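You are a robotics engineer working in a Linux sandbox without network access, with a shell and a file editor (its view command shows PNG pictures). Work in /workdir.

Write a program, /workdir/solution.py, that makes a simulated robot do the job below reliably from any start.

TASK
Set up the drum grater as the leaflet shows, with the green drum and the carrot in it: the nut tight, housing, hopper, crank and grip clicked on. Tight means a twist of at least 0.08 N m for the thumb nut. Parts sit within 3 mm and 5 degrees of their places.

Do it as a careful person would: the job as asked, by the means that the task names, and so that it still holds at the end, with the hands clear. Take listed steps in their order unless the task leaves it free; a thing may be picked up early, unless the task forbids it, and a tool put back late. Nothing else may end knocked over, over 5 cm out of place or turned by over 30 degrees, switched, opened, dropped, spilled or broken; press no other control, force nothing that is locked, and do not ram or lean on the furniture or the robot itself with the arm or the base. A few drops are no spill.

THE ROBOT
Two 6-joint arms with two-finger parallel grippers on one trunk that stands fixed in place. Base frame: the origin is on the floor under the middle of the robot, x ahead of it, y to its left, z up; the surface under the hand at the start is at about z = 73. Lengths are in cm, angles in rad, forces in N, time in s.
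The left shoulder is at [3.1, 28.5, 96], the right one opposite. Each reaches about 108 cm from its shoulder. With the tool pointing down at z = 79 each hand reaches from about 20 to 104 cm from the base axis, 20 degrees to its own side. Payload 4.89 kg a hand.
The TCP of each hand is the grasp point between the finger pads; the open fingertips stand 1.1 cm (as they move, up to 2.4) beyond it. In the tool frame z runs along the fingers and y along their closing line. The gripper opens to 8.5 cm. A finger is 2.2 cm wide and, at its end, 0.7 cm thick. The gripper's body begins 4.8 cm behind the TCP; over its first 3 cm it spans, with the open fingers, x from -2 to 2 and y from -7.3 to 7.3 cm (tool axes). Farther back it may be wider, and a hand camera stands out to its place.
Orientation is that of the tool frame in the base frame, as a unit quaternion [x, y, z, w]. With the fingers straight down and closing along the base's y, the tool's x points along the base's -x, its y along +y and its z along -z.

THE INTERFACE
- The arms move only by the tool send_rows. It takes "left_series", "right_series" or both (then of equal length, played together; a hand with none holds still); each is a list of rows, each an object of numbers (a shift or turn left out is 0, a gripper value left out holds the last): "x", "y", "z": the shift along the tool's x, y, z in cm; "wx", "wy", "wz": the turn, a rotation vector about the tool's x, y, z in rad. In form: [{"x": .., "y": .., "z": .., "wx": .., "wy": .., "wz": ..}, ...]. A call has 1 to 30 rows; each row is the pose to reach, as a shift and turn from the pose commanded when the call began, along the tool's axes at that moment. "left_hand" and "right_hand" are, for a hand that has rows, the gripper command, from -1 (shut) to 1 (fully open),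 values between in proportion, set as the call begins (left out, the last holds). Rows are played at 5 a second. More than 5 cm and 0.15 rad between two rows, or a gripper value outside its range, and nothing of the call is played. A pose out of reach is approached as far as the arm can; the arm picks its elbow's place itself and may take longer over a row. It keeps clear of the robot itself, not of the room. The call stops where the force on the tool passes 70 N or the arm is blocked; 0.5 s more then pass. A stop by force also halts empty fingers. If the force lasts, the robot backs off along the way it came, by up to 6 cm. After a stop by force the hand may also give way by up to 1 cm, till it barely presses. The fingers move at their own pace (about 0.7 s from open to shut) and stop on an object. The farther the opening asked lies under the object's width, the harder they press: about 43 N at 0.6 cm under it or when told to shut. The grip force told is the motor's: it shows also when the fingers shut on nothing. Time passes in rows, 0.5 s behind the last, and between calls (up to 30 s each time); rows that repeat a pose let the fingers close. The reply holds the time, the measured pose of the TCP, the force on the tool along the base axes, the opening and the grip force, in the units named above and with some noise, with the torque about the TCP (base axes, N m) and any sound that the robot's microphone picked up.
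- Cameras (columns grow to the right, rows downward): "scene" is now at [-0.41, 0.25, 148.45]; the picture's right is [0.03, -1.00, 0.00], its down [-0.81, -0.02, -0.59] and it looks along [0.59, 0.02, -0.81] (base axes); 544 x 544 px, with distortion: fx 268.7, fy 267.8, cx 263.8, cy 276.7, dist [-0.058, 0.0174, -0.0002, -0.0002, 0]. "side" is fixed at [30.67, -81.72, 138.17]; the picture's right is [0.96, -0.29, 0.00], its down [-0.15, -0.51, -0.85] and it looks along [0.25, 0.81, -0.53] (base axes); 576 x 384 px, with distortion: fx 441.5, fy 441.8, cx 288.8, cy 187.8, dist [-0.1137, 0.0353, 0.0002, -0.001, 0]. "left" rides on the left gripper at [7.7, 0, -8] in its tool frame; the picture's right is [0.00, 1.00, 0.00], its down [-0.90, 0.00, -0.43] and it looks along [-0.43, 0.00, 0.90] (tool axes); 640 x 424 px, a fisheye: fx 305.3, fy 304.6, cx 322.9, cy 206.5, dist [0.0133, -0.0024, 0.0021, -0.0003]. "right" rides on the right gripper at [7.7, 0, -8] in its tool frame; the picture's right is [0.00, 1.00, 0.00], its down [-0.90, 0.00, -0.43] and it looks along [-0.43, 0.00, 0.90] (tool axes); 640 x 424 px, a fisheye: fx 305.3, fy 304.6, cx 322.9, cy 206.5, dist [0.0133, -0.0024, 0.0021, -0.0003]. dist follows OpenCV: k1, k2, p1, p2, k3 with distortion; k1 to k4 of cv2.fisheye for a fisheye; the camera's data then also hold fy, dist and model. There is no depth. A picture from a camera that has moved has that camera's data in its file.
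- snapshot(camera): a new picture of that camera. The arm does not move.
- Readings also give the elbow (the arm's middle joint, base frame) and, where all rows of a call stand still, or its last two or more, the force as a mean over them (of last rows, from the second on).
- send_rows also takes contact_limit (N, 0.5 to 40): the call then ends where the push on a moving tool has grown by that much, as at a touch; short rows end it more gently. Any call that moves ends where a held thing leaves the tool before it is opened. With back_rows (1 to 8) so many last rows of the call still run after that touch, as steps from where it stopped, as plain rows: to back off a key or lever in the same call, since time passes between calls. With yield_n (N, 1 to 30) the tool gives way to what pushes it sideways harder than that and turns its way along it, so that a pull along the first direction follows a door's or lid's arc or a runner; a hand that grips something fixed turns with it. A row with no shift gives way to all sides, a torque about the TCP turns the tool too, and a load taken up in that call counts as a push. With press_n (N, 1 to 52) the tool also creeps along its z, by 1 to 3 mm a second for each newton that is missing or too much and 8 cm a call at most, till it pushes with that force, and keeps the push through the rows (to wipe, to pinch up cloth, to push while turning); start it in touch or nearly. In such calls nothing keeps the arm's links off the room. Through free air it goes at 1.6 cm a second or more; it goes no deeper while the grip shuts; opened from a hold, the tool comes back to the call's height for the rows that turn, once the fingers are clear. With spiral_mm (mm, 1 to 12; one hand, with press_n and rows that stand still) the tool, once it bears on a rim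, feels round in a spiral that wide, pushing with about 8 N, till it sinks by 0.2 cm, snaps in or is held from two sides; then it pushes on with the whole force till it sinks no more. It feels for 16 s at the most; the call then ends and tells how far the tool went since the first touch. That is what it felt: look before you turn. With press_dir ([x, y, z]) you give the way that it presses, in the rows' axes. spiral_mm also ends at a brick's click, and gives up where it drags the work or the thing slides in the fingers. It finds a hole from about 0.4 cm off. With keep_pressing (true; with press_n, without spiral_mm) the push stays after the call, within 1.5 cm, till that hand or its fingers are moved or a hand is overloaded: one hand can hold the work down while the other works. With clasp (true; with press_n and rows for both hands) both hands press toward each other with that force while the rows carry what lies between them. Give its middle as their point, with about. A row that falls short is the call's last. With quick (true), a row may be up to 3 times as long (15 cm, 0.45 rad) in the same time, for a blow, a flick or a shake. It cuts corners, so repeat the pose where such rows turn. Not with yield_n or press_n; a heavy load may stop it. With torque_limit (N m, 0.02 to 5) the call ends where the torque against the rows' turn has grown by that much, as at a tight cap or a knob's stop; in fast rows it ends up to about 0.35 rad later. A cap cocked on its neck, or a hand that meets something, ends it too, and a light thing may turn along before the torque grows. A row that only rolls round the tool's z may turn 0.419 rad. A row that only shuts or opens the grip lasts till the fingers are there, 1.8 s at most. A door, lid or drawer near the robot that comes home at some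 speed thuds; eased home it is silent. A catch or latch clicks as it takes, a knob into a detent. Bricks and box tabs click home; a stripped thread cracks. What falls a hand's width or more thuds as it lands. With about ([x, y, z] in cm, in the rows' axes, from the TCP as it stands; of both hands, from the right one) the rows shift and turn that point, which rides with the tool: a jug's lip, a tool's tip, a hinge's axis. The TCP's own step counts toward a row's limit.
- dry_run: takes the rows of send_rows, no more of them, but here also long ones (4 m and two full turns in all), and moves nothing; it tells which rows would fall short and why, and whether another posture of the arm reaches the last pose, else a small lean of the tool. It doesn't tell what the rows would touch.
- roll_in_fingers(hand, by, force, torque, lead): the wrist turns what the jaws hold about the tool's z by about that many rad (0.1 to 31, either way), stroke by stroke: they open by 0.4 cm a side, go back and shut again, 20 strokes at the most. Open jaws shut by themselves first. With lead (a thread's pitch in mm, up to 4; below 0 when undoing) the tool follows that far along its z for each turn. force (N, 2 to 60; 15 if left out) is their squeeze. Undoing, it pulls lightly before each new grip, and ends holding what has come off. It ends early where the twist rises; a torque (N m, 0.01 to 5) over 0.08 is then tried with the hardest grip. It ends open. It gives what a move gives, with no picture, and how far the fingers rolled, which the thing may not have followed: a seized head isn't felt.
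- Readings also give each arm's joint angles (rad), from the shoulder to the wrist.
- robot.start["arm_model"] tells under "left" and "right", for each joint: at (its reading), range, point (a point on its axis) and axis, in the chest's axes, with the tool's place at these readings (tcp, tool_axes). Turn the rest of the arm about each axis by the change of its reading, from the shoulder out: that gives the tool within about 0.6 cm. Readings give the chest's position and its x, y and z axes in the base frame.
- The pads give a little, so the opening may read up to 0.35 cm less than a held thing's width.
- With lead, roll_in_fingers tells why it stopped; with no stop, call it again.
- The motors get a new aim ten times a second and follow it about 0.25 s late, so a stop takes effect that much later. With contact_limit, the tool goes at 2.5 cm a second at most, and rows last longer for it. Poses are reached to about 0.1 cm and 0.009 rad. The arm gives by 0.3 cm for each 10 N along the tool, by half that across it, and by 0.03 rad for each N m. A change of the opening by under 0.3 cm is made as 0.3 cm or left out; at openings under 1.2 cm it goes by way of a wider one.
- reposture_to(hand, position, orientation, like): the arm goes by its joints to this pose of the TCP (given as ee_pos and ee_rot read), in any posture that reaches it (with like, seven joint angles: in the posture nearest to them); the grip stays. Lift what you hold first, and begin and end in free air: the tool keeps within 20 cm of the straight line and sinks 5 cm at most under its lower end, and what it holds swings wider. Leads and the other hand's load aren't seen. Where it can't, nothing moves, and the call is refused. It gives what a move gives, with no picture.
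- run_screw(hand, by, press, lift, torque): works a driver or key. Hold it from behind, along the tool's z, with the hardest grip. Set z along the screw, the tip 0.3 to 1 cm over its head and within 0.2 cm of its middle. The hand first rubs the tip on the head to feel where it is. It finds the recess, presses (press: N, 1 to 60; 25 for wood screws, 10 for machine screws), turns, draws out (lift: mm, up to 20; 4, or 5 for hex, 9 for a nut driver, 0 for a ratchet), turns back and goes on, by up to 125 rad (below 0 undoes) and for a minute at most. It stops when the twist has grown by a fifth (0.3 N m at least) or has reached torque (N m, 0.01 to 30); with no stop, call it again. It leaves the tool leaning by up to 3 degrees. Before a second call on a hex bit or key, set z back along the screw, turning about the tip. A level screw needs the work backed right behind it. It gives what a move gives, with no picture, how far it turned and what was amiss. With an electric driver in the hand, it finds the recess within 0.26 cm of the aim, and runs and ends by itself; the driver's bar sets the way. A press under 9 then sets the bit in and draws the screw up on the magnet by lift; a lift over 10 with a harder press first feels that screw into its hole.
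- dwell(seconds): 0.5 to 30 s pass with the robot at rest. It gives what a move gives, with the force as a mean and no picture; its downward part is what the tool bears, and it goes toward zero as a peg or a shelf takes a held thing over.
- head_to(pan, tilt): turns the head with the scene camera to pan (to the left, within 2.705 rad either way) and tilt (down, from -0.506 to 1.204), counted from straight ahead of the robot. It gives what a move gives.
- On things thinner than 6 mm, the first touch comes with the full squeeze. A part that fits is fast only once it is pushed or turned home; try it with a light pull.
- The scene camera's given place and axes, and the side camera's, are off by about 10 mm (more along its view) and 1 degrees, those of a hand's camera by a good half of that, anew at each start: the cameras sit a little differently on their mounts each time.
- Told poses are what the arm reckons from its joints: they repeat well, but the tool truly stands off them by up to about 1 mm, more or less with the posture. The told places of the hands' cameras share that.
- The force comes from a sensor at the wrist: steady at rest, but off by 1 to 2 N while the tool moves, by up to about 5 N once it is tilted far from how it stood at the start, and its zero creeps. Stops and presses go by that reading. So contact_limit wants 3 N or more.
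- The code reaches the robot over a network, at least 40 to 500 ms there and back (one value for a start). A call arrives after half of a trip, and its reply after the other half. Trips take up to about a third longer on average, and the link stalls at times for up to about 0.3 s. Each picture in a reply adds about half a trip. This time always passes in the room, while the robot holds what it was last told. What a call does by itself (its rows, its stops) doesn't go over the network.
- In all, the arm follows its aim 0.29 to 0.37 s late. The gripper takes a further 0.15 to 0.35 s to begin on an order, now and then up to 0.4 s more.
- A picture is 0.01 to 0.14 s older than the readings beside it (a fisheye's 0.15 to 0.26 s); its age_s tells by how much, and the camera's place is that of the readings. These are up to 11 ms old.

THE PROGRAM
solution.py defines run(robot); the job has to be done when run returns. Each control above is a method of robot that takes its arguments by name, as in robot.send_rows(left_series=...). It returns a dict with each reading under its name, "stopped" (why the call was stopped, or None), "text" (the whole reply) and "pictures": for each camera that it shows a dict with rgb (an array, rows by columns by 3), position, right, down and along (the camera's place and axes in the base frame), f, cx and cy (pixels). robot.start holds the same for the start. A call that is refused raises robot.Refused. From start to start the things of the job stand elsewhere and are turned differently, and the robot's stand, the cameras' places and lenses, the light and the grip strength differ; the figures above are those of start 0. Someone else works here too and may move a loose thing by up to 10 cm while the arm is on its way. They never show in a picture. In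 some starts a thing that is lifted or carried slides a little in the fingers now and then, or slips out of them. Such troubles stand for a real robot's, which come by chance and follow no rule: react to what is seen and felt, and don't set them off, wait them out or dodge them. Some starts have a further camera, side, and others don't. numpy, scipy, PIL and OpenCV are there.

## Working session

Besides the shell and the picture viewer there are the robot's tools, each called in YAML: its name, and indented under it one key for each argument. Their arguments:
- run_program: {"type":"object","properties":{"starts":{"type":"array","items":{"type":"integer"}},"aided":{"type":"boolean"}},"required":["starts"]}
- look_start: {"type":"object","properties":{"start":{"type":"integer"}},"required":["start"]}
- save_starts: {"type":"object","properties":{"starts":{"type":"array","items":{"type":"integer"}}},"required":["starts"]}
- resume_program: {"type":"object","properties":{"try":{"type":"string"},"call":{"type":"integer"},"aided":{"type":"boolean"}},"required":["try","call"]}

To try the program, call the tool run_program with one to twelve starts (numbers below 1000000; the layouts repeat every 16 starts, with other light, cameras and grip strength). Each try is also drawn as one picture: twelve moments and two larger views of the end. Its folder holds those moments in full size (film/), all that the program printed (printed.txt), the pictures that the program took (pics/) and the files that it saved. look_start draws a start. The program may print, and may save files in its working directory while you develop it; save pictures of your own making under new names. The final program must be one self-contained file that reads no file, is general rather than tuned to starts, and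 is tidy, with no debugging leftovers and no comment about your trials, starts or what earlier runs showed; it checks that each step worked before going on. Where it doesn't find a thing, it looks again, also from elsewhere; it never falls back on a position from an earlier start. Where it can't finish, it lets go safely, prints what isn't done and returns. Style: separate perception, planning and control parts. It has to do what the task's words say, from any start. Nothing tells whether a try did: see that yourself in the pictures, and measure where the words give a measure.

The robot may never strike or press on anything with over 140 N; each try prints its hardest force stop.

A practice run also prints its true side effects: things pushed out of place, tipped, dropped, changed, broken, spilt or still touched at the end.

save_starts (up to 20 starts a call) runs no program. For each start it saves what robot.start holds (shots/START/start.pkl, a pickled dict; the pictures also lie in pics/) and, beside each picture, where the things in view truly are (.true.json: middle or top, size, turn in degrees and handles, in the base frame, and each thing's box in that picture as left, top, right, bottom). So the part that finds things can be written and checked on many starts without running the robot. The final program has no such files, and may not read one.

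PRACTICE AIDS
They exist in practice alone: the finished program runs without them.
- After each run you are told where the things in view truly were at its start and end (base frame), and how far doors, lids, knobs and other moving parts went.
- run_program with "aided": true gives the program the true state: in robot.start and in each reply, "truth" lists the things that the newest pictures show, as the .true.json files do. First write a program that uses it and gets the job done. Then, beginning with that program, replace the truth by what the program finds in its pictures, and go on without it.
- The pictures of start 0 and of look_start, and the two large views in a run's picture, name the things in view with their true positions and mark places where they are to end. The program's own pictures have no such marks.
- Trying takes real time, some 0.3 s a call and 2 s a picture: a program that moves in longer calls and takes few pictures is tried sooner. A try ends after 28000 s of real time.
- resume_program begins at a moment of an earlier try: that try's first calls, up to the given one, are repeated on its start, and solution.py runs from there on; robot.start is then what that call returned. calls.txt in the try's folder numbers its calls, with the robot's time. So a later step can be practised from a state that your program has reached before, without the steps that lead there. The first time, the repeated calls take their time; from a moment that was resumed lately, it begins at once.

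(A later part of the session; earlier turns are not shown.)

View /workdir/runs/009_start3/film.png

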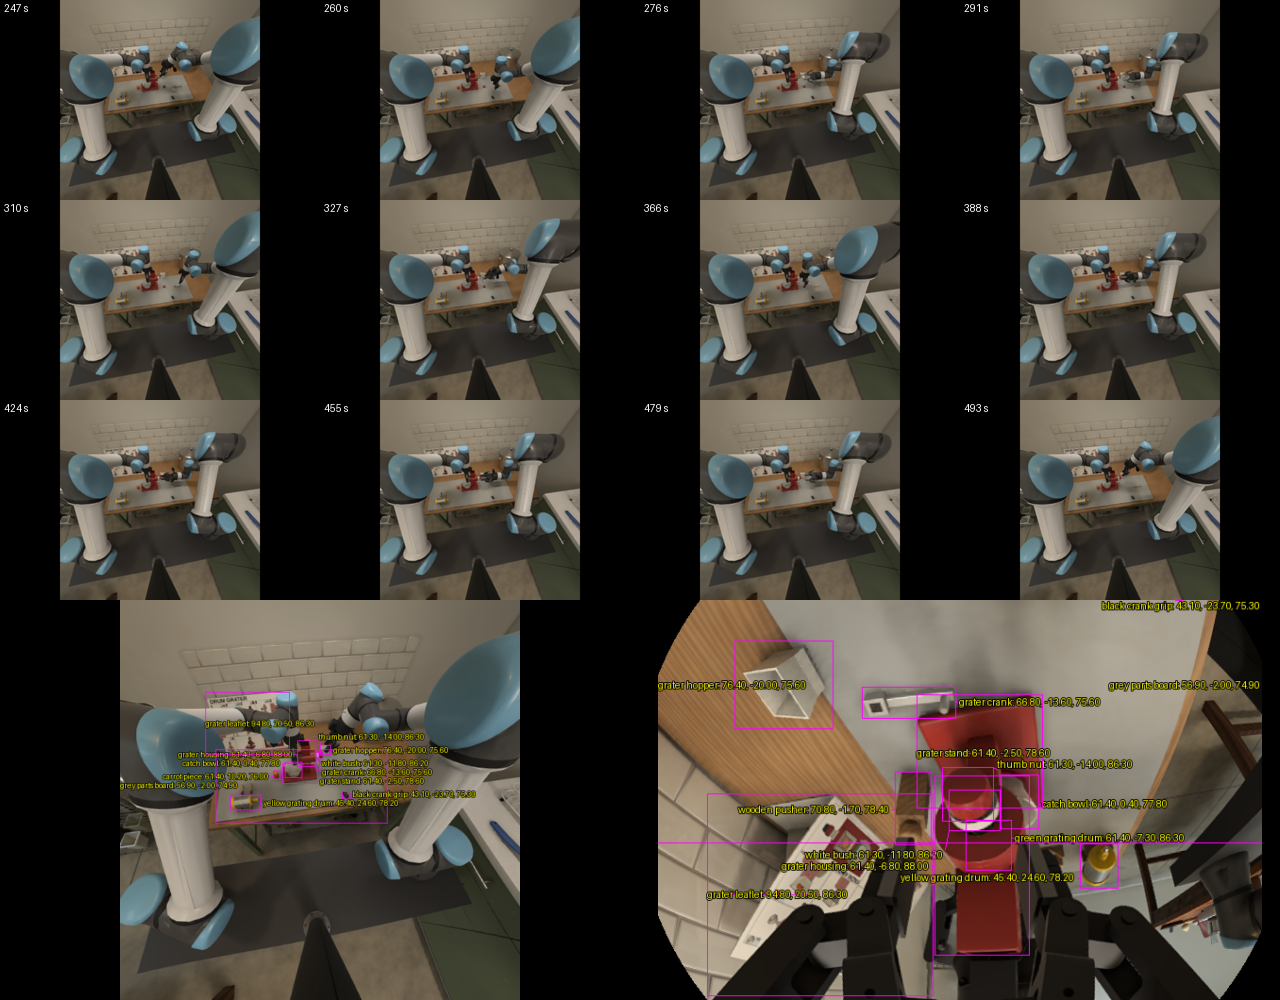

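```bash
cd /workdir; cat src/00_head.py src/12_parts.py src/42_world.py src/44_grasp.py
```

```text
"""Sets up the drum grater as its leaflet shows.

Parts of the program:
  shapes      the forms of the parts and of the gripper
  perception  finds the parts in the cameras' pictures by their edges and colours
  planning    arm kinematics, clearances, grasps and paths
  control     moves, grasps and force-guided insertions
  job         the leaflet's steps, each checked before the next

Lengths are in cm, angles in rad, forces in N. A pose is a 4x4 matrix.
"""
import functools
import itertools

import cv2
import numpy as np
from scipy.sparse.csgraph import dijkstra
from scipy.spatial import cKDTree
from scipy.spatial.transform import Rotation

X, Y, Z = np.eye(3)
DEG = np.pi / 180


def unit(v):
    v = np.asarray(v, float)
    return v / max(np.linalg.norm(v), 1e-12)


def pose(rotation=None, position=(0, 0, 0)):
    T = np.eye(4)
    if rotation is not None:
        T[:3, :3] = rotation
    T[:3, 3] = position
    return T


def shift(x, y=None, z=None):
    return pose(None, x if y is None else (x, y, z))


def turn(vector, about=(0, 0, 0)):
    """The turn by a rotation vector about a point."""
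    R = cv2.Rodrigues(np.asarray(vector, float))[0]
    return pose(R, np.asarray(about, float) - R @ about)


def inverse(T):
    return pose(T[:3, :3].T, -T[:3, :3].T @ T[:3, 3])


def carry(T, points):
    return points @ T[:3, :3].T + T[:3, 3]


def rotation_vector(T):
    return Rotation.from_matrix(T[:3, :3]).as_rotvec()


def axes(z, x):
    """The rotation with this z axis whose x axis lies nearest to x."""
    z = unit(z)
    x = unit(x - z * np.dot(x, z))
    return np.column_stack([x, np.cross(z, x), z])


def angle_between(a, b):
    return float(np.arccos(np.clip(np.dot(unit(a), unit(b)), -1, 1)))


def swing(a, b):
    """The rotation vector of the least turn that takes direction a to direction b."""
    return unit(np.cross(a, b)) * angle_between(a, b)


def apart(A, B):
    """The distance and the angle between two poses."""
    cosine = (np.sum(A[:3, :3] * B[:3, :3]) - 1) / 2
    return float(np.linalg.norm(A[:3, 3] - B[:3, 3])), float(np.arccos(np.clip(cosine, -1, 1)))


RED, GREEN, YELLOW, ORANGE, BLACK, WOOD, PALE, ANY = range(8)


def block(a, b, bottom, top, colour, at=None):
    return Solid([(0, 0, bottom), (a, b, bottom), (a, b, top), (0, 0, top)], colour, at)


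def sleeve(inner, outer, bottom, top, colour, at=None):
    return Solid([(*inner, bottom), (*outer, bottom), (*outer, top), (*inner, top), (*inner, bottom)], colour, at)


def drum_shape(colour):
    return Shape([
        sleeve((2.41,), (2.88,), 0, 1.2, colour),
        Solid([(0, 8.1), (2.5, 8.1), (2.5, 1.2), (2.59, 1.2), (2.59, 8.18), (0, 8.18)], ANY),
        Solid([(0, 8.18), (2.56, 8.18), (2.53, 8.7), (2.38, 8.8), (0.73, 8.8), (0.73, 10.6), (0, 10.6)], colour),
        block(0.5, 0.5, 10.6, 11.66, colour),
        Solid([(0, 11.66), (0.37, 11.66), (0.37, 12.68), (0.25, 12.8), (0, 12.8)], ANY, sides=16)], 0.25, 4)


def stand_shape():
    arc = np.linspace(0, np.pi / 2, 4)
    plate = ([(0, 0, 0.23)] + [(8.48 + 0.47 * np.sin(a), 4.99 + 0.47 * np.sin(a), 0.7 - 0.47 * np.cos(a)) for a in arc]
             + [(8.48 + 0.47 * np.cos(a), 4.99 + 0.47 * np.cos(a), 1.15 + 0.47 * np.sin(a)) for a in arc] + [(0, 0, 1.62)])
    return Shape([
        Solid(plate, RED, shift(-4.48, 0, 0)),
        sleeve((3.3,), (3.65,), 1.62, 1.95, RED, shift(-7.48, 0, 0)),
        block(1.39, 1.29, 1.62, 6.97, RED),
        Solid([(0, 0, 6.97), (1.2, 0.79, 6.97), (1.2, 0.79, 8.58), (1.02, 0.61, 8.9), (0, 0, 8.9)], ANY)], 0.4)


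ROUND = 24   # a turned part looks the same after any turn; this many of them are tried
SHAPES = {
    'stand': stand_shape(),
    'bowl': Shape([Solid([(0, 0), (3.09, 0), (3.67, 1.9), (4.5, 4.0), (4.22, 4.0), (2.79, 0.42), (0, 0.42)],
                         PALE, sides=48)], 0.4, ROUND),
    'housing': Shape([
        Solid([(2.7, -4.0), (3.02, -4.0), (3.02, 4.47), (1.24, 4.47), (1.24, 3.65), (2.7, 3.65), (2.7, -4.0)],
              RED, pose(axes(X, Y))),
        sleeve((1.7, 1.7), (1.98, 1.98), 2.15, 8.24, RED),
        sleeve((1.4, 0.98), (1.83, 1.4), -5.22, -2.7, RED, shift(0.48, 0, 0))], 0.3),
    'drum': drum_shape(GREEN),
    'spare drum': drum_shape(YELLOW),
    'bush': Shape([Solid([(0.79, 0), (1.15, 0), (1.15, 0.82), (1.59, 0.82), (1.59, 1.59), (0.79, 1.59), (0.79, 0)],
                         PALE)], 0.2, ROUND),
    'crank': Shape([
        sleeve((0.55, 0.55), (0.98, 0.98), 0, 1.19, PALE),
        block(3.1, 0.49, 0, 0.7, PALE, shift(4.08, 0, 0)),
        Solid([(0, 0.7), (0.37, 0.7), (0.37, 2.58), (0.25, 2.78), (0, 2.78)], PALE, shift(6.4, 0, 0), 16)], 0.2),
    'nut': Shape([Solid([(0, 1.2), (0.4, 1.2), (0.4, 0), (1.36, 0), (1.42, 0.22), (1.42, 0.93), (1.3, 1.56),
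                         (0, 1.75)], RED)], 0.2, ROUND),
    'grip': Shape([Solid([(0, 2.2), (0.45, 2.2), (0.54, 0), (0.83, 0), (1.03, 0.3), (1.02, 1.8), (1.1, 2.88),
                          (0.69, 3.52), (0, 3.52)], BLACK)], 0.2, ROUND),
    'hopper': Shape([Solid([(2.14, 2.14, 0), (2.34, 2.34, 0), (2.34, 2.34, 1.3), (2.9, 2.9, 3.57), (2.64, 2.64, 3.57),
                            (1.74, 1.74, 1.2), (2.14, 2.14, 1.2), (2.14, 2.14, 0)], PALE)], 0.3, 4),
    'carrot': Shape([Solid([(0, 0), (1.36, 0), (1.41, 0.3), (1.44, 3.3), (1.36, 3.58), (0, 3.58)], ORANGE)], 0.25, ROUND),
    'pusher': Shape([
        block(1.59, 1.59, 0, 6.1, WOOD),
        Solid([(0, 6.1), (0.8, 6.1), (0.8, 6.4), (1.25, 6.8), (1.31, 7.2), (1.32, 7.7), (1.18, 8.1), (0.76, 8.36),
               (0, 8.43)], WOOD, sides=24)], 0.3, 4),
    'drum rack': Shape([block(3.0, 0.45, 0, 2.5, WOOD, shift(0, y, 0)) for y in (2.7, 6.8)]),
    'crank rack': Shape([block(4.2, 0.4, 0, 0.8, WOOD, shift(3.1, 0, 0))]),
    'pot': Shape([Solid([(0, 0), (12.3, 0), (12.3, 14), (15.6, 14), (15.6, 18), (12.3, 20), (3, 24.5), (0, 24.5)], ANY)], 1.5),
    'leaflet': Shape([block(21, 14.85, -0.1, 0.1, ANY, shift(0, 0, 0.6) @ turn(X * 60 * DEG) @ shift(0, 14.85, 0))], 1.0),
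}

# The directions in a part that can point upward while it lies at rest, the usual ones first.
RESTS = {
    'stand': [Z], 'leaflet': [Z],
    'bowl': [Z, -Z],
    'housing': [unit([0, 1, -0.123]), unit([0, -1, -0.123]), X, -X, Z, -Z],
    'drum': [X, unit([1, 1, 0]), Z], 'spare drum': [X, Z],
    'bush': [Z, -Z, X],
    'crank': [Z, unit([-0.08, 1, 0]), unit([-0.08, -1, 0]), unit([0.27, 0, -1])],
    'nut': [Z, -Z, X],
    'grip': [unit([1, 0, 0.03]), Z, -Z],
    'hopper': [Z, -Z, unit([1, 0, 0.155])],
    'carrot': [Z, X, -Z],
    'pusher': [Z, X],
}
RESTING_ON = {'drum': 1.1, 'spare drum': 1.1, 'crank': 0.8}   # how far their racks hold them off the board

BOARD_MIDDLE, BOARD_HALF, BOARD_THICK = np.array([-5.0, -4.5]), np.array([43.0, 18.0]), 1.2   # in the stand's frame
WIDEST = 8.5


def fingertip(gap):
    """How far the fingertips stand beyond the TCP at this opening."""
    return float(np.sqrt(5.715 ** 2 - (gap / 2 - 0.49) ** 2) - 3.27)


@functools.lru_cache(maxsize=None)
def gripper_boxes(gap):
    """The gripper at an opening, as boxes (pose, half sizes) in the tool frame; the pads come first."""
    half, tip = gap / 2, fingertip(gap)

    def box(x, y, z):
        return shift(np.mean([x, y, z], axis=1)), np.ptp([x, y, z], axis=1) / 2

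    def link(width, thick, a, b):
        a, b = np.array([0, *a]), np.array([0, *b])
        return pose(axes(b - a, X), (a + b) / 2), np.array([width, thick, np.linalg.norm(b - a) / 2 + 0.6 * thick])

    knee = (5.4 + 0.31 * half, -5.8 - 0.56 * half)
    finger = [box((-1.1, 1.1), (half, half + 0.75), (tip - 3.8, tip)),
              box((-0.95, 0.95), (half + 0.7, half + 1.35), (tip - 3.8, tip - 0.5)),
              link(1.95, 0.65, (1.27, -7.5), (half + 0.8, tip - 4.3)),
              link(1.4, 0.85, knee, (half + 2.3, tip - 4.5))]
    mirror = turn(Z * np.pi)
    return [b for T, size in finger for b in ((T, size), (mirror @ T, size))] + [
        box((-1.5, 1.5), (-2.3, 2.3), (-7.5, -4.7)),
        box((-1.9, 1.9), (-7.3, 7.3), (-9.7, -7.2)),
        box((-3.4, 3.4), (-3.4, 3.4), (-14, -9.7)),
        box((-5.7, -3), (-1.7, 1.7), (-11.6, -7.9)),
        box((3.5, 7), (-1, 1), (-12.4, -10)),
        box((6.3, 9.9), (-1.9, 1.9), (-11.4, -8))]


BOX_CORNERS = np.array(list(itertools.product((-1, 1), repeat=3)), float)


PARKED = {hand: pose(axes(-Z, -X), (42, 44 * side, 106)) for hand, side in zip(HANDS, (1, -1))}


class World:
    """What is known about where things are."""

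    def __init__(self, start):
        self.arms = {hand: Arm(start, hand) for hand in HANDS}
        self.joints, self.tools, self.gaps = {}, {}, {}
        self.held = {hand: None for hand in HANDS}   # (name, the part's pose in the tool frame)
        self.poses = {}
        self.fitted = ['stand']
        self.level = 74.2

    @property
    def stand(self):
        return self.poses['stand']

    def off_board(self, points):
        """How far points lie outside the board's outline; below zero on the board."""
        flat = np.abs(carry(inverse(self.stand), points)[..., :2] - BOARD_MIDDLE) - BOARD_HALF
        return flat.max(axis=-1)

    def ground(self, points):
        """The height of the board, the table or the robot's trunk under points."""
        if 'stand' not in self.poses:
            return np.full(points.shape[:-1], self.level + 10)
        height = self.stand[2, 3] - BOARD_THICK * (self.off_board(points) > 0.25)
        return np.where(points[..., 0] < 20, 81.0, height)

    def levels(self, spot, reach):
        """The heights on which a thing within reach of a spot may lie."""
        top = self.stand[2, 3]
        outside = self.off_board(np.array([*spot, top]))
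        return [top] * bool(outside < reach) + [top - BOARD_THICK] * bool(outside > -reach)

    def things(self, without=()):
        """(shape, pose) of everything that is not in a hand."""
        return [(SHAPES[name.split(':')[0]], T) for name, T in self.poses.items() if name not in without]

    def racks(self):
        return [name for name in self.poses if ':' in name]

    def blockers(self, name):
        """(shape, pose) of the things whose form is known well enough to tell what they hide of a part."""
        carried = [(SHAPES[held[0]], self.tools[hand] @ held[1]) for hand, held in self.held.items() if held and held[0] != name]
        return self.things([name, 'pot'] + self.racks()) + carried

    def where(self, name):
        """The pose of a part, whether it lies somewhere or is in a hand."""
        for hand, held in self.held.items():
            if held and held[0] == name:
                return self.tools[hand] @ held[1]
        return self.poses[name]

    def put(self, name, T):
        for hand, held in self.held.items():
            if held and held[0] == name:
                self.held[hand] = name, inverse(self.tools[hand]) @ T
                return
        self.poses[name] = T


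def arm_balls(arm, q):
    """The tool's poses, and balls (centres, radii) that cover the arm up to the gripper, for rows of joint angles."""
    T, points = arm.forward(q)
    base, elbow, end, first, second = points.transpose(1, 0, 2)
    across, link = (first - end) / arm.aside, (second - first) / arm.wrist
    z = T[:, :3, 2]
    chains = [(base + 13.8 * across, elbow + 13.8 * across, 7, 6.2), (elbow, end, 9, 5.0),
              (end - 2 * across, first, 5, 4.2), (first - 2 * link, second, 5, 4.1),
              (second - 3.3 * z, second + 11.5 * z, 7, 4.05)]
    centres = np.stack([a + share * (b - a) for a, b, n, _ in chains for share in np.linspace(0, 1, n)], axis=1)
    return T, centres, np.concatenate([np.full(n, r) for _, _, n, r in chains])


def box_distance(points, boxes):
    """How far points in the tool frame are from the nearest of some boxes; below zero inside one."""
    nearest = np.full(len(points), np.inf)
    for T, size in boxes:
        out = np.abs((points - T[:3, 3]) @ T[:3, :3]) - size
        nearest = np.minimum(nearest, np.linalg.norm(np.maximum(out, 0), axis=1) + np.minimum(out.max(axis=1), 0))
    return nearest


@functools.lru_cache(maxsize=None)
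def gripper_corners(gap):
    return np.concatenate([carry(T, BOX_CORNERS * size) for T, size in gripper_boxes(gap)])


@functools.lru_cache(maxsize=None)
def gripper_skin(gap):
    lattice = np.array(list(itertools.product(np.linspace(-1, 1, 3), np.linspace(-1, 1, 3), np.linspace(-1, 1, 5))))
    return np.concatenate([carry(T, lattice * size) for T, size in gripper_boxes(gap)])


class Space:
    """The room that one arm has, with the other arm as it stands or, if that is empty and may make way, parked."""

    FAR = 4.0

    def __init__(self, world, hand, without=(), making_way=False):
        self.world, self.hand, self.arm = world, hand, world.arms[hand]
        second = other(hand)
        held, joints = world.held[second], world.joints[second]
        if making_way and not held:
            joints = world.arms[second].solve(PARKED[second])
        (T,), (self.balls,), self.radii = arm_balls(world.arms[second], joints)
        clouds = [carry(where, shape.skin) for shape, where in world.things(without)]
        clouds.append(carry(T, gripper_skin(round(world.gaps[second], 1))))
        if held and held[0] not in without:
            clouds.append(carry(T @ held[1], SHAPES[held[0]].skin))
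        self.points = np.concatenate(clouds)
        self.tree = cKDTree(self.points)

    def clearance(self, q, gap, load=None):
        """The least distance to anything, for rows of joint angles; the arm's links count 1 cm less.

        A load is (name, pose in the tool frame)."""
        q = np.atleast_2d(q)
        room = np.full(len(q), -1.0)
        valid = np.nonzero(~np.isnan(q).any(axis=1))[0]
        if len(valid):
            room[valid] = self._clearance(q[valid], round(gap, 1), load)
        return room

    def _clearance(self, q, gap, load):
        T, centres, radii = arm_balls(self.arm, q)
        boxes, corners = gripper_boxes(gap), gripper_corners(gap)
        if load:
            skin = SHAPES[load[0]].skin
            carried = carry(load[1], skin[::1 + len(skin) // 150])
            corners = np.concatenate([corners, carried])
        corners = corners @ T[:, :3, :3].transpose(0, 2, 1) + T[:, None, :3, 3]
        links = np.minimum(self.tree.query(centres, distance_upper_bound=12)[0], centres[..., 2] - self.world.ground(centres))
        room = np.minimum((corners[..., 2] - self.world.ground(corners)).min(axis=1), (links - radii).min(axis=1) - 1)
        rim = corners[:, ::3]
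        room = np.minimum(room, self._between(centres, radii, self.balls, self.radii) - 2)
        room = np.minimum(room, self._between(rim, 0, self.balls, self.radii) - 1.5)
        room = np.minimum(room, self._between(rim, 0, centres[:, :19], radii[:19]) - 1)
        room = np.minimum(room, self._between(centres[:, 26:], radii[26:], centres[:, :14], radii[:14]) - 1)
        if load:
            room = np.minimum(room, self.tree.query(corners[:, -len(carried):], distance_upper_bound=self.FAR)[0].min(axis=1))
        for i in np.nonzero(room > 0)[0]:
            near = self.points[self.tree.query_ball_point(carry(T[i], -5.0 * Z), 15)]
            near = (near - T[i, :3, 3]) @ T[i, :3, :3]
            near = near[(np.abs(near[:, 1]) < 10) & (near[:, 2] < 5) & (np.abs(near[:, 0]) < np.where(near[:, 2] < -5.4, 12.5, 4.5))]
            room[i] = min(room[i], box_distance(near, boxes).min(initial=2.5))
        return np.minimum(room, 2.5)

    def fingers_blocked(self, tools, gap):
        """A quick test that finds most of the tool poses in which a finger lies in something."""
        cores = np.array(list(itertools.product((-0.72, 0.72), (gap / 2 + 0.38, -gap / 2 - 0.38),
                                                fingertip(gap) - np.array([0.38, 1.4, 3.0]))))
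        cores = cores @ tools[:, :3, :3].transpose(0, 2, 1) + tools[:, None, :3, 3]
        room = np.minimum(self.tree.query(cores, distance_upper_bound=1)[0], cores[..., 2] - self.world.ground(cores))
        return room.min(axis=1) < 0.42

    @staticmethod
    def _between(centres, radii, others, other_radii):
        gaps = np.linalg.norm(centres[:, :, None] - others[..., None, :, :], axis=3) - other_radii
        return (gaps.min(axis=2) - radii).min(axis=1)

    def along(self, ways, gap, load=None):
        """The least clearance along each of several ways (arrays of tool poses), and the joint angles at their starts."""
        ways = np.asarray(ways)
        q = self.arm.solve(ways).reshape(len(ways), -1, 6)
        steady = np.abs(np.diff(q, axis=1)).max(axis=(1, 2), initial=0) < 0.9
        room = np.where(steady & ~np.isnan(q).any(axis=(1, 2)), np.inf, -1.0)
        for i in range(q.shape[1]):
            room[room > 0] = np.minimum(room[room > 0], self.clearance(q[room > 0, i], gap, load))
        return room, q[:, 0]


def strain(q):
    """How awkward postures are: a stretched elbow, a wrist near its singular line or its ends."""
    q = np.atleast_2d(q)
    return (3 * np.maximum(0, 0.7 - q[:, 2]) + 2 * np.maximum(0, 0.35 - np.abs(np.sin(q[:, 4])))
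            + 0.6 * np.maximum(0, np.abs(q[:, 5]) - 2.2) + 0.3 * np.maximum(0, np.abs(q[:, 3] - 1.8) - 1.4))


def joint_line(arm, a, b, fineness=1.0):
    """Joint angles from a (left out) to b, spaced as the arm's rows may be."""
    count = max(1, int(np.ceil(np.abs(b - a).max() / 0.16 * fineness)))
    while True:
        q = a + np.linspace(0, 1, count + 1)[:, None] * (b - a)
        T = arm.forward(q)[0]
        steps = np.array([apart(A, B) for A, B in zip(T, T[1:])]).max(axis=0) / [4.4, 0.135] * fineness
        if steps.max() <= 1:
            return q[1:]
        count = max(count + 1, int(count * steps.max()))


def plan_path(space, start, goal, gap, load=None, margin=1.2):
    """Postures that lead from start to goal (straight lines in joint space between them), or None."""
    arm = space.arm
    ends = space.clearance([start, goal], gap, load)
    end_points = arm.forward([start, goal])[0][:, :3, 3]

    def free(a, b):
        q = joint_line(arm, a, b, 2.5)
        away = np.linalg.norm(arm.forward(q)[0][:, None, :3, 3] - end_points, axis=2)
        needed = np.minimum(margin, (ends - 0.1 + 0.2 * away).min(axis=1))
        return all((space.clearance(q[k::3], gap, load) >= needed[k::3]).all() for k in range(min(3, len(q))))

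    def ways_out(q):
        T = arm.forward(q)[0][0]
        out = [arm.solve(shift(0, 0, up) @ T @ shift(0, 0, -back))[0]
               for up, back in ((6, 0), (0, 6), (12, 0), (8, 7), (20, 0))]
        return [q] + [o for o in out if not np.isnan(o).any() and free(q, o)]

    if free(start, goal):
        return [goal]
    firsts, lasts = ways_out(start), ways_out(goal)
    pairs = sorted(itertools.product(firsts, lasts), key=lambda p: np.linalg.norm(np.diff([start, *p, goal], axis=0), axis=1).sum())
    for a, b in pairs[1:]:
        if free(a, b):
            return [a, b, goal]
    random = np.random.default_rng(0)
    for spread in np.linspace(0.1, 0.9, 60):
        a, b = firsts[random.integers(len(firsts))], lasts[random.integers(len(lasts))]
        via = a + random.uniform(0.2, 0.8) * (b - a) + random.normal(0, spread, 6) * [0.4, 0.4, 0.5, 1, 0.6, 1]
        via[1] -= 0.3 * spread
        via = arm.solve(arm.forward(via)[0])[0]
        if space.clearance(via, gap, load)[0] > margin and free(a, via) and free(via, b):
            return [a, via, b, goal]
    return None


def camera_at(point, direction, distance, roll=0.0):
    """The tool pose whose camera looks at a point along a direction, with the tool as upright as it can be."""
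    along = unit(direction)
    heading = along - Z * along[2]
    camera = pose(axes(along, np.cross(unit(heading) + Z, along)), point - along * distance)
    return camera @ turn(Z * roll) @ inverse(MOUNT)


def slanted(heading, slant):
    """The downward direction that leans by a slant toward a heading."""
    return np.array([np.cos(heading) * np.sin(slant), np.sin(heading) * np.sin(slant), -np.cos(slant)])


class Grasp:
    """A way to hold a part: the tool's pose in the part's frame, and the part's width between the pads."""

    def __init__(self, tool, width, tilt, cost):
        self.tool, self.width, self.tilt, self.cost = tool, width, tilt, cost

    def opening(self, slack):
        return min(WIDEST, self.width + slack)


def pinches(point, closing, approach, width, tilts, depths, cost=0.0, sides=(0.0,)):
    """Grasps at a point, tilted about the closing line, with the fingertips some depth past the point."""
    closing, grasps = unit(closing), []
    for tilt, depth, side, flip in itertools.product(tilts, depths, sides, (1, -1)):
        z = turn(closing * tilt * DEG)[:3, :3] @ unit(approach)
        x = np.cross(closing, z)
        tcp = np.array(point) - z * (fingertip(width) - depth) + x * side * np.sign(tilt)
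        if tilt or not side:
            grasps.append(Grasp(pose(axes(z, x * flip), tcp), width, abs(tilt),
                                cost + 0.6 * (1 - depth / depths[0]) + 0.5 * abs(side)))
    return grasps


@functools.lru_cache(maxsize=None)
def grasps_of(name):
    """The grasps of a part, up to turns that leave it the same, in which only the pads touch it."""
    every, half = range(-165, 181, 15), range(-90, 91, 15)
    wall = unit([0.36, 0, 0.93])
    grasps = {
        'bowl': lambda: pinches([4.02, 0, 3.15], np.cross(Y, wall), -wall, 0.4, (0, 15, -15, 30, -30), (0.9,)),
        'housing': lambda: ([g for c in (X, Y) for z in (6.4, 5.0) for g in
                             pinches([0, 0, z], c, -Z, 3.96, range(-135, 136, 15), (1.3, 0.7), 0.2 * (6.4 - z))]
                            + pinches([0.48, 0, -4.2], X, Z, 3.66, range(-120, 121, 15), (0.8,), 1.0)
                            + [g for c in (Y, Z) for x in (-3.3, 3.65) for g in
                               pinches([x, 0, 0], c, -X * np.sign(x), 6.04, range(-90, 91, 30), (1.0,), 1.0)]),
        'drum': lambda: [g for a in np.arange(-45, 45, 7.5) * DEG for c in [np.array([-np.sin(a), np.cos(a), 0])] for g in (
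            pinches([0, 0, -0.2], c, np.cross(c, Z), 5.76, (0,), (1.3,))
            + pinches([0, 0, 0.45], c, Z, 5.76, (0, 30, -30, 60, -60), (0.45,), 0.8, (0, 0.6, -0.6))
            + pinches([0, 0, 4.5], c, np.cross(c, Z), 5.18, (0, 30, -30), (1.0,), 1.0))],
        'bush': lambda: (pinches([0, 0, 1.3], Y, -Z, 3.18, every, (0.26,), 0, (0, 0.7, -0.7))
                         + pinches([0, 0, 1.2], Y, -Z, 3.18, every, (0.7,), 0.3)
                         + pinches([0, 0, 0.8], Z, -X, 1.59, (0,), (0.9,), 1.0)),
        'crank': lambda: (pinches([0, 0, 0.65], Y, -Z, 1.96, every, (0.42, 0.2), 0, (0, 0.7, -0.7))
                          + pinches([3.4, 0, 0.35], Y, -Z, 0.98, every, (0.2,), 1.5)
                          + pinches([3.4, 0, 0.35], Z, -Y, 0.7, every, (0.4,), 1.5)),
        'nut': lambda: (pinches([0, 0, 0.7], Y, -Z, 2.84, every, (0.4, 0.2), 0, (0, 0.7, -0.7))
                        + pinches([0, 0, 0.87], Z, -X, 1.75, (0,), (0.9,), 1.0)),
        'grip': lambda: pinches([0, 0, 2.0], Y, -Z, 2.14, every, (0.7, 0.35)),
        'hopper': lambda: (pinches([0, 0, 3.4], Y, -Z, 5.8, every, (1.2, 0.7))
                           + pinches([0, 2.58, 3.0], unit([0, 0.956, -0.293]), [0, -0.293, -0.956], 0.35, (0, 20, -20), (0.7,), 1.5)),
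        'carrot': lambda: (pinches([0, 0, 2.9], Y, -Z, 2.86, half, (0.6,))
                           + pinches([0, 0, 1.8], Y, -Z, 2.86, every, (0.9, 0.5), 0.5)),
        'pusher': lambda: (pinches([0, 0, 5.3], Y, -Z, 3.18, half, (0.9, 0.5))
                           + [g for c in (Y, X + Y) for g in pinches([0, 0, 7.5], c, -Z, 2.64, (0,), (0.8,), 0.3)]
                           + pinches([0, 0, 3.3], Y, -Z, 3.18, every, (0.9,), 0.5)),
    }[name]()
    skin = SHAPES[name].skin

    def only_pads(g):
        local = carry(inverse(g.tool), skin)
        return (box_distance(local, gripper_boxes(round(g.width, 1))[4:]).min() > 0.15
                and box_distance(local, gripper_boxes(round(g.opening(1.0), 1))).min() > 0.05)

    return [g for g in grasps if only_pads(g)]


def twins(name):
    folds = SHAPES[name].folds
    return np.array([turn(Z * 2 * np.pi * k / folds) for k in range(folds)])
```

```bash
cd /workdir; cat src/46_transfer.py src/50_find.py src/60_control.py
```

```text
class Seat:
    """The place of a part: on which other part, where on it, and how it goes there.

    The part moves along its own z axis, in the given sense, and overlaps its base over the last 'lead' cm."""

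    def __init__(self, base, at, lead, sense=-1, clicks=False, hands=HANDS, drop=0.0):
        self.base, self.at, self.lead, self.sense = base, at, lead, sense
        self.clicks, self.hands, self.drop = clicks, hands, drop

    def home(self, world):
        base = world.where(self.base)
        if self.base == 'drum':
            base = nearest_twin('drum', base, SEATS['drum'].home(world))
        return base @ self.at

    def release(self, world):
        """The pose at which the fingers let the part go."""
        return self.home(world) @ shift(0, 0, self.drop)

    def way(self, world):
        return self.sense * self.home(world)[:3, 2]


SEATS = {
    'bowl': Seat('stand', shift(-7.48, 0, 1.62), 0.4),
    'housing': Seat('stand', shift(-0.48, 0, 12.2), 1.95, clicks=True),
    'drum': Seat('housing', pose(axes(X, -Z), (-5.2, 0, 0)), 11.6, sense=1, hands=('left',)),
    'bush': Seat('drum', shift(0, 0, 8.85), 3.95, hands=('right',)),
    'crank': Seat('drum', shift(0, 0, 10.8), 2.0, clicks=True, hands=('right',)),
    'nut': Seat('drum', shift(0, 0, 12.0), 0.8, hands=('right',)),
    'grip': Seat('crank', shift(6.4, 0, 0.75), 2.05, clicks=True, hands=('right',)),
    'hopper': Seat('housing', shift(0, 0, 7.04), 1.2, clicks=True),
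    'carrot': Seat('housing', shift(0, 0, 2.6), 2.7, drop=5.4),
    'pusher': Seat('housing', shift(0, 0, 6.18), 4.45),
}
BACK_OFF = 5.0    # how far the open hand stands back before and after a hold
STANDOFF = 2.0    # how far a part stands before its base when it is lined up


class Hold:
    """A grasp at one place: the tool's pose there, and how wide the fingers may open."""

    def __init__(self, hand, grasp, tool, opening, part):
        self.hand, self.grasp, self.tool, self.opening, self.part = hand, grasp, tool, opening, part

    def moved_with(self, name, T):
        """The tool's pose for the same hold on the part at a slightly different pose."""
        return nearest_twin(name, T, self.part) @ inverse(self.part) @ self.tool


class Site:
    """All holds of one hand on a part at one pose, by grasp and by twin, with their costs.

    A hold's clearance is checked only when a plan asks for that hold."""

    def __init__(self, space, name, T, way=-Z, travel=4.0, grasps=None, slacks=(2.2, 1.4, 0.9), upright=0.7):
        self.space, self.T, self.way, self.travel, self.slacks = space, T, way, travel, slacks
        self.grasps = grasps or grasps_of(name)
        self.tools = T @ twins(name) @ np.array([g.tool for g in self.grasps])[:, None]
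        q = space.arm.solve(self.tools)
        cost = strain(q) + 0.04 * np.abs(q - space.world.joints[space.hand]).sum(axis=1)
        self.cost = cost.reshape(self.tools.shape[:2]) + upright * (1 + self.tools[..., 2, 2])
        for tools, grasp, cost in zip(self.tools, self.grasps, self.cost):
            lowest = (tools[:, 2, :3] @ gripper_corners(round(grasp.width, 1)).T).min(axis=1) + tools[:, 2, 3]
            cost[np.isnan(cost) | (tools[:, 2, 2] > 0.12) | (lowest < space.world.stand[2, 3] - BOARD_THICK)] = np.inf
        self.openings = np.full(self.cost.shape, np.nan)

    def check(self, g):
        """Checks the cheapest hold with a grasp; tells whether that had been done before."""
        if np.isnan(self.openings[g]).all():
            self.cost[g, self.space.fingers_blocked(self.tools[g], self.grasps[g].width)] = np.inf
        k = self.cost[g].argmin()
        if not np.isnan(self.openings[g, k]):
            return True
        if np.isinf(self.cost[g, k]):
            return False
        grasp, G = self.grasps[g], self.tools[g, k]
        drawn = [shift(-self.way * d) @ G for d in np.linspace(0, self.travel, 2 + int(self.travel / 3))]
        closed = self.space.along([drawn], grasp.width)[0][0]
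        options = [(np.inf, 0.0)]
        for slack in self.slacks if closed > 0.05 else ():
            room = self.space.along([[G @ shift(0, 0, -d) for d in (0, BACK_OFF / 2, BACK_OFF)]], grasp.opening(slack))[0][0]
            if room > 0.05:
                tightness = np.interp(min(room, closed), (0.05, 0.2, 0.6), (2.0, 0.6, 0))
                options.append((0.4 * (self.slacks[0] - slack) + tightness, grasp.opening(slack)))
            if room >= min(0.6, closed):
                break
        extra, self.openings[g, k] = min(options)
        self.cost[g, k] += extra
        return False

    def hold(self, g):
        k = self.cost[g].argmin()
        return Hold(self.space.hand, self.grasps[g], self.tools[g, k], self.openings[g, k], self.T)

    def best(self):
        """The cheapest free hold, or None."""
        while np.isfinite(self.cost.min()):
            g = (self.cost.min(axis=1) + [grasp.cost for grasp in self.grasps]).argmin()
            if self.check(g):
                return self.hold(g)
        return None


def seat_site(space, name, grasps=None):
    seat, world = SEATS[name], space.world
    site = Site(space, name, seat.release(world), seat.way(world), seat.lead + STANDOFF, grasps, (1.6, 1.0, 0.5), 0.2)
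    if name == 'nut':
        site.cost += np.array([3.0 * (g.tilt > 5) + g.tilt / 60 for g in site.grasps])[:, None]
    return site


def resting_poses(world, name):
    """(cost, pose) for ways to set a part down, at the roomiest place on each third of the board."""
    shape, poses = SHAPES[name], []
    tree = cKDTree(np.concatenate([carry(T, thing.skin)[:, :2] for thing, T in world.things([name])]))
    spots = board_points(world.stand)
    room = np.minimum(np.minimum(tree.query(spots[:, :2])[0], 1 - world.off_board(spots)), 10)
    merit = room - 0.05 * np.hypot(spots[:, 0] - 55, spots[:, 1])
    spots = [spots[third[merit[third].argmax()]] for third in np.array_split(np.arange(len(spots)), 3)]
    for spot, (rank, up) in itertools.product(spots, enumerate(RESTS[name][:SAFE_RESTS.get(name, 3)])):
        level = turn(swing(up, Z) if up[2] > -0.999 else X * np.pi)
        for a in np.arange(0, 2 * np.pi / (shape.folds if abs(up[2]) > 0.999 else 1), np.pi / 4):
            R = (turn(Z * a) @ level)[:3, :3]
            rise = -((shape.corners - shape.centre) @ R[2]).min()
            T = pose(R, spot + Z * rise - R @ shape.centre)
            outline = carry(T, shape.corners)
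            if tree.query(outline[:, :2])[0].min() > 1.5 and world.off_board(outline).max() < -0.5:
                poses.append((0.6 * min(rank, 2), T))
    return poses


SAFE_RESTS = {'bowl': 1, 'housing': 4, 'drum': 1}
SET_DOWN_COST = 3.0


def cheapest_route(places, grasp_costs):
    """The cheapest chain of moves from the first place to the last, as (cost, [(from site, to site, grasp)]).

    A place is (cost of stopping there, {hand: site})."""
    while True:
        costs = np.array([[sites[hand].cost.min(axis=1) if hand in sites else grasp_costs + np.inf for hand in HANDS]
                          for _, sites in places]).reshape(len(places), -1)
        moves = (costs + np.tile(grasp_costs, 2))[:, None] + costs
        lengths = moves.min(axis=2) + [stop for stop, _ in places]
        totals, before = dijkstra(np.where(np.isfinite(lengths), lengths + 1e-6, 0), indices=0, return_predecessors=True)
        if not np.isfinite(totals[-1]):
            return np.inf, []
        route, to = [], len(places) - 1
        while to:
            hand, g = divmod(moves[before[to], to].argmin(), len(grasp_costs))
            route.insert(0, (places[before[to]][1][HANDS[hand]], places[to][1][HANDS[hand]], g))
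            to = before[to]
        if all([site.check(g) for *sites, g in route for site in sites]):
            return totals[-1], route


def plan_transfer(world, name, stopping=True):
    """The cost of bringing a part to its seat, the hold to take it by, and the hold to set it down by first, if any."""
    spaces = {hand: Space(world, hand, [name], making_way=True) for hand in HANDS if not world.held[hand]}
    grasp_costs = np.array([g.cost for g in grasps_of(name)])

    def place(stop, T):
        return stop, {hand: Site(space, name, T) for hand, space in spaces.items()}

    first = place(0, world.poses[name])
    last = 0, {hand: seat_site(spaces[hand], name) for hand in SEATS[name].hands}
    cost, route = cheapest_route([first, last], grasp_costs)
    if stopping and cost > SET_DOWN_COST + 2 and any(site.best() for site in first[1].values()):
        stops = [place(SET_DOWN_COST + extra, T) for extra, T in resting_poses(world, name)]
        cost, route = cheapest_route([first, *stops, last], grasp_costs)
    if not route:
        return cost, None, None
    take, leave, g = route[0]
    return cost, take.hold(g), leave.hold(g) if len(route) > 1 else None


LOOSE_PARTS = ('housing', 'bowl', 'drum', 'spare drum', 'hopper', 'pusher', 'carrot', 'crank', 'nut', 'grip', 'bush')
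SURE, LIKELY = 0.55, 0.4   # qualities of a fit
UPRIGHT = stiffness(3.0, (0.002, 0.002, 1.0))


def plausible(world, name, T):
    """Whether a loose part could lie so: on the ground or its rack, and not inside another thing."""
    shape = SHAPES[name]
    points = carry(T, shape.skin)
    heights = points[:, 2] - world.ground(points)
    if not -0.5 < np.percentile(heights, 1) < 0.6 + RESTING_ON.get(name, 0):
        return False
    centre = carry(T, shape.centre)
    if 'leaflet' in world.poses:
        x, y, z = carry(inverse(world.poses['leaflet']), centre)
        if abs(x) < 21 and y > 0.58 * z - 1.2:
            return False
    for other_shape, where in world.things([name, 'pot', 'leaflet'] + world.racks()):
        local = carry(inverse(where), np.vstack([centre, (points[::7] + centre) / 2]))
        if np.linalg.norm(local[0] - other_shape.centre) < other_shape.radius + shape.radius:
            if np.mean(cKDTree(other_shape.skin).query(local)[0] < 0.45) > 0.25:
                return False
    return True


def work_spots(world, tile):
    """The middles of tiles that cover the board and the table behind it."""
    grid = itertools.product(np.arange(-51, 46, tile), np.arange(-24, 28, tile), (0,))
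    return carry(world.stand, np.array(list(grid), float))[:, :2]


def locate(world, name, views, spots, tile=6.0, guesses=()):
    """The best (quality, pose) of a loose part around some spots."""
    shape = SHAPES[name]
    blockers = world.blockers(name)

    def levels(spot):
        return world.levels(spot, tile / 2 + 0.7 * shape.radius)

    def ranked(poses):
        return [r for r in settle(name, poses, views, blockers) if plausible(world, name, r[1])]

    rough = candidates(name, views, spots, tile, levels, count=10)
    found = ranked([*guesses, *rough])
    if not found or found[0][0] < SURE + 0.07:
        places = [carry(T, shape.centre)[:2] for T in [T for _, T in found[:2]] + rough[:4]]
        places = [p for i, p in enumerate(places) if all(np.linalg.norm(p - q) > 2 for q in places[:i])]
        found += ranked(candidates(name, views, places, 5.0, levels, anyhow=True, count=10))
    return max(found, key=lambda r: r[0], default=(0.0, None))


def locate_leaflet(world, views):
    shape = SHAPES['leaflet']
    guesses = [world.stand @ shift(x, y, -BOARD_THICK) @ turn(Z * a * DEG)
               for x in (-29, -24, -19) for y in (17, 20, 23, 26) for a in (-4, 4)]
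    views = [v for v in views if v.shows(v.project(guesses[10][:3, 3] + np.outer(np.arange(-20, 21, 5), world.stand[:3, 0]))).sum() > 4]
    fits = [refine(shape, T, views[:5], (12, 9, 6, 4, 3, 2, 1.5, 1), stiffness((9, 9, 0.1), (0.005, 0.005, 1))) for T in guesses]
    return max(((quality(shape, T, views), T) for T in fits), key=lambda r: r[0])


def measure_lying(world, name, T, views):
    """The exact pose of a loose part. One that is seen to stand about upright is taken to stand level."""
    shape = SHAPES[name]
    blockers = in_the_way(world.blockers(name), views, carry(T, shape.centre), shape.radius)
    T = refine(shape, T, views, FINE, LOOSE, blockers)
    up = T[:3, 2] * np.sign(T[2, 2])
    if angle_between(up, Z) < 4 * DEG:
        T = refine(shape, turn(swing(up, Z), carry(T, shape.centre)) @ T, views, FINE[2:], UPRIGHT, blockers)
    return T


def rack_under(world, name):
    """The pose of the rack that a drum or the crank lies on."""
    T = world.poses[name]
    return pose(axes(Z, T[:3, 0] if name == 'crank' else np.cross(T[:3, 2], Z)), [*T[:2, 3], world.stand[2, 3]])


# ---------------------------------------------------------------- control

class Setback(Exception):
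    """Something went otherwise than planned; the step may be tried again."""


class Body:
    """Drives the arms and keeps the world's record of them up to date."""

    def __init__(self, robot, world):
        self.robot, self.world = robot, world
        self.mounts = {hand: Mount() for hand in HANDS}
        self.reading = dict(robot.start)
        self.note(robot.start)

    def note(self, reply):
        self.reading.update(reply)
        for hand in HANDS:
            self.world.joints[hand] = np.array(self.reading[hand + '_joint angles'])[[0, 1, 3, 4, 5, 6]]
            self.world.gaps[hand] = float(self.reading[hand + '_finger_gap'])
            self.world.tools[hand] = pose(Rotation.from_quat(self.reading[hand + '_ee_rot']).as_matrix(),
                                          self.reading[hand + '_ee_pos'])
        return reply

    def tool(self, hand):
        return self.world.tools[hand]

    def force(self, hand):
        return np.array(self.reading[hand + '_force'], float)

    def torque(self, hand):
        return np.array(self.reading[hand + '_wrist_torque'], float)

    def play(self, hand, poses, opening=None, **options):
        """Sends tool poses as rows; gives the reason if the robot stopped."""
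        if opening is not None:
            options[hand + '_hand'] = float(np.clip(2 * opening / WIDEST - 1, -1, 1))
        for first in range(0, len(poses), 30):
            back = inverse(self.tool(hand))
            steps = [np.concatenate([(back @ T)[:3, 3], rotation_vector(back @ T)]) for T in poses[first:first + 30]]
            rows = [dict(zip(('x', 'y', 'z', 'wx', 'wy', 'wz'), map(float, step))) for step in steps]
            reply = self.note(self.robot.send_rows(**{hand + '_series': rows}, **options))
            if reply['stopped']:
                return reply['stopped']
        return None

    def line(self, hand, goal, pace=3.0, about=(0, 0, 0), **options):
        """Moves a point of the tool straight to where it is at the goal, by so many cm a row."""
        here = self.tool(hand)
        about = np.asarray(about, float)
        step = offset(here, goal, about)
        distance, angle = apart(here, goal)
        count = max(1, int(np.ceil(max(distance / pace, angle / min(0.13, 0.06 * pace)))))
        return self.play(hand, [shift(k * step[:3]) @ turn(k * step[3:], carry(here, about)) @ here
                                for k in np.minimum(1, np.arange(1, count + 2) / count)], **options)

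    def rest(self, hand, rows=1, opening=None):
        """Stands still, for the fingers to move or for a steady force reading."""
        return self.play(hand, [self.tool(hand)] * rows, opening)

    def travel(self, hand, goal, opening=None, without=()):
        """Takes the tool, and what it holds, to a pose by a free path."""
        world, arm = self.world, self.world.arms[hand]
        start, end = world.joints[hand], arm.solve(goal)[0]
        if np.isnan(end).any():
            raise Setback('out of reach')
        gap = max(world.gaps[hand], opening or 0)
        path = plan_path(Space(world, hand, without), start, end, gap, world.held[hand])
        if path is None:
            raise Setback('no free path')
        q = np.concatenate([joint_line(arm, a, b) for a, b in zip([start] + path, path)] + [[end]])
        stopped = self.play(hand, arm.forward(q)[0], opening)
        if stopped:
            raise Setback(stopped)
        distance, angle = apart(self.tool(hand), goal)
        if distance > 0.25 or angle > 0.012:
            self.line(hand, goal)
            distance, angle = apart(self.tool(hand), goal)
        if distance > 1.0 or angle > 0.06:
            raise Setback('the arm fell short')

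    def park(self, hand):
        """Takes an empty hand to its own side, out of the other's way."""
        if not self.world.held[hand] and apart(self.tool(hand), PARKED[hand])[0] > 2:
            self.travel(hand, PARKED[hand])

    def press(self, hand, way, force, rows=5, **options):
        """Pushes along a direction with a set force."""
        direction = [float(c) for c in way @ self.tool(hand)[:3, :3]]
        return self.play(hand, [self.tool(hand)] * rows, press_n=force, press_dir=direction, **options)

    def picture(self, hand):
        view = View(self.robot.snapshot(camera=hand)['pictures'][hand], self.mounts[hand], round(self.world.gaps[hand], 1))
        if 'stand' in self.world.poses:
            view.balance(board_points(self.world.stand))
        return view
```

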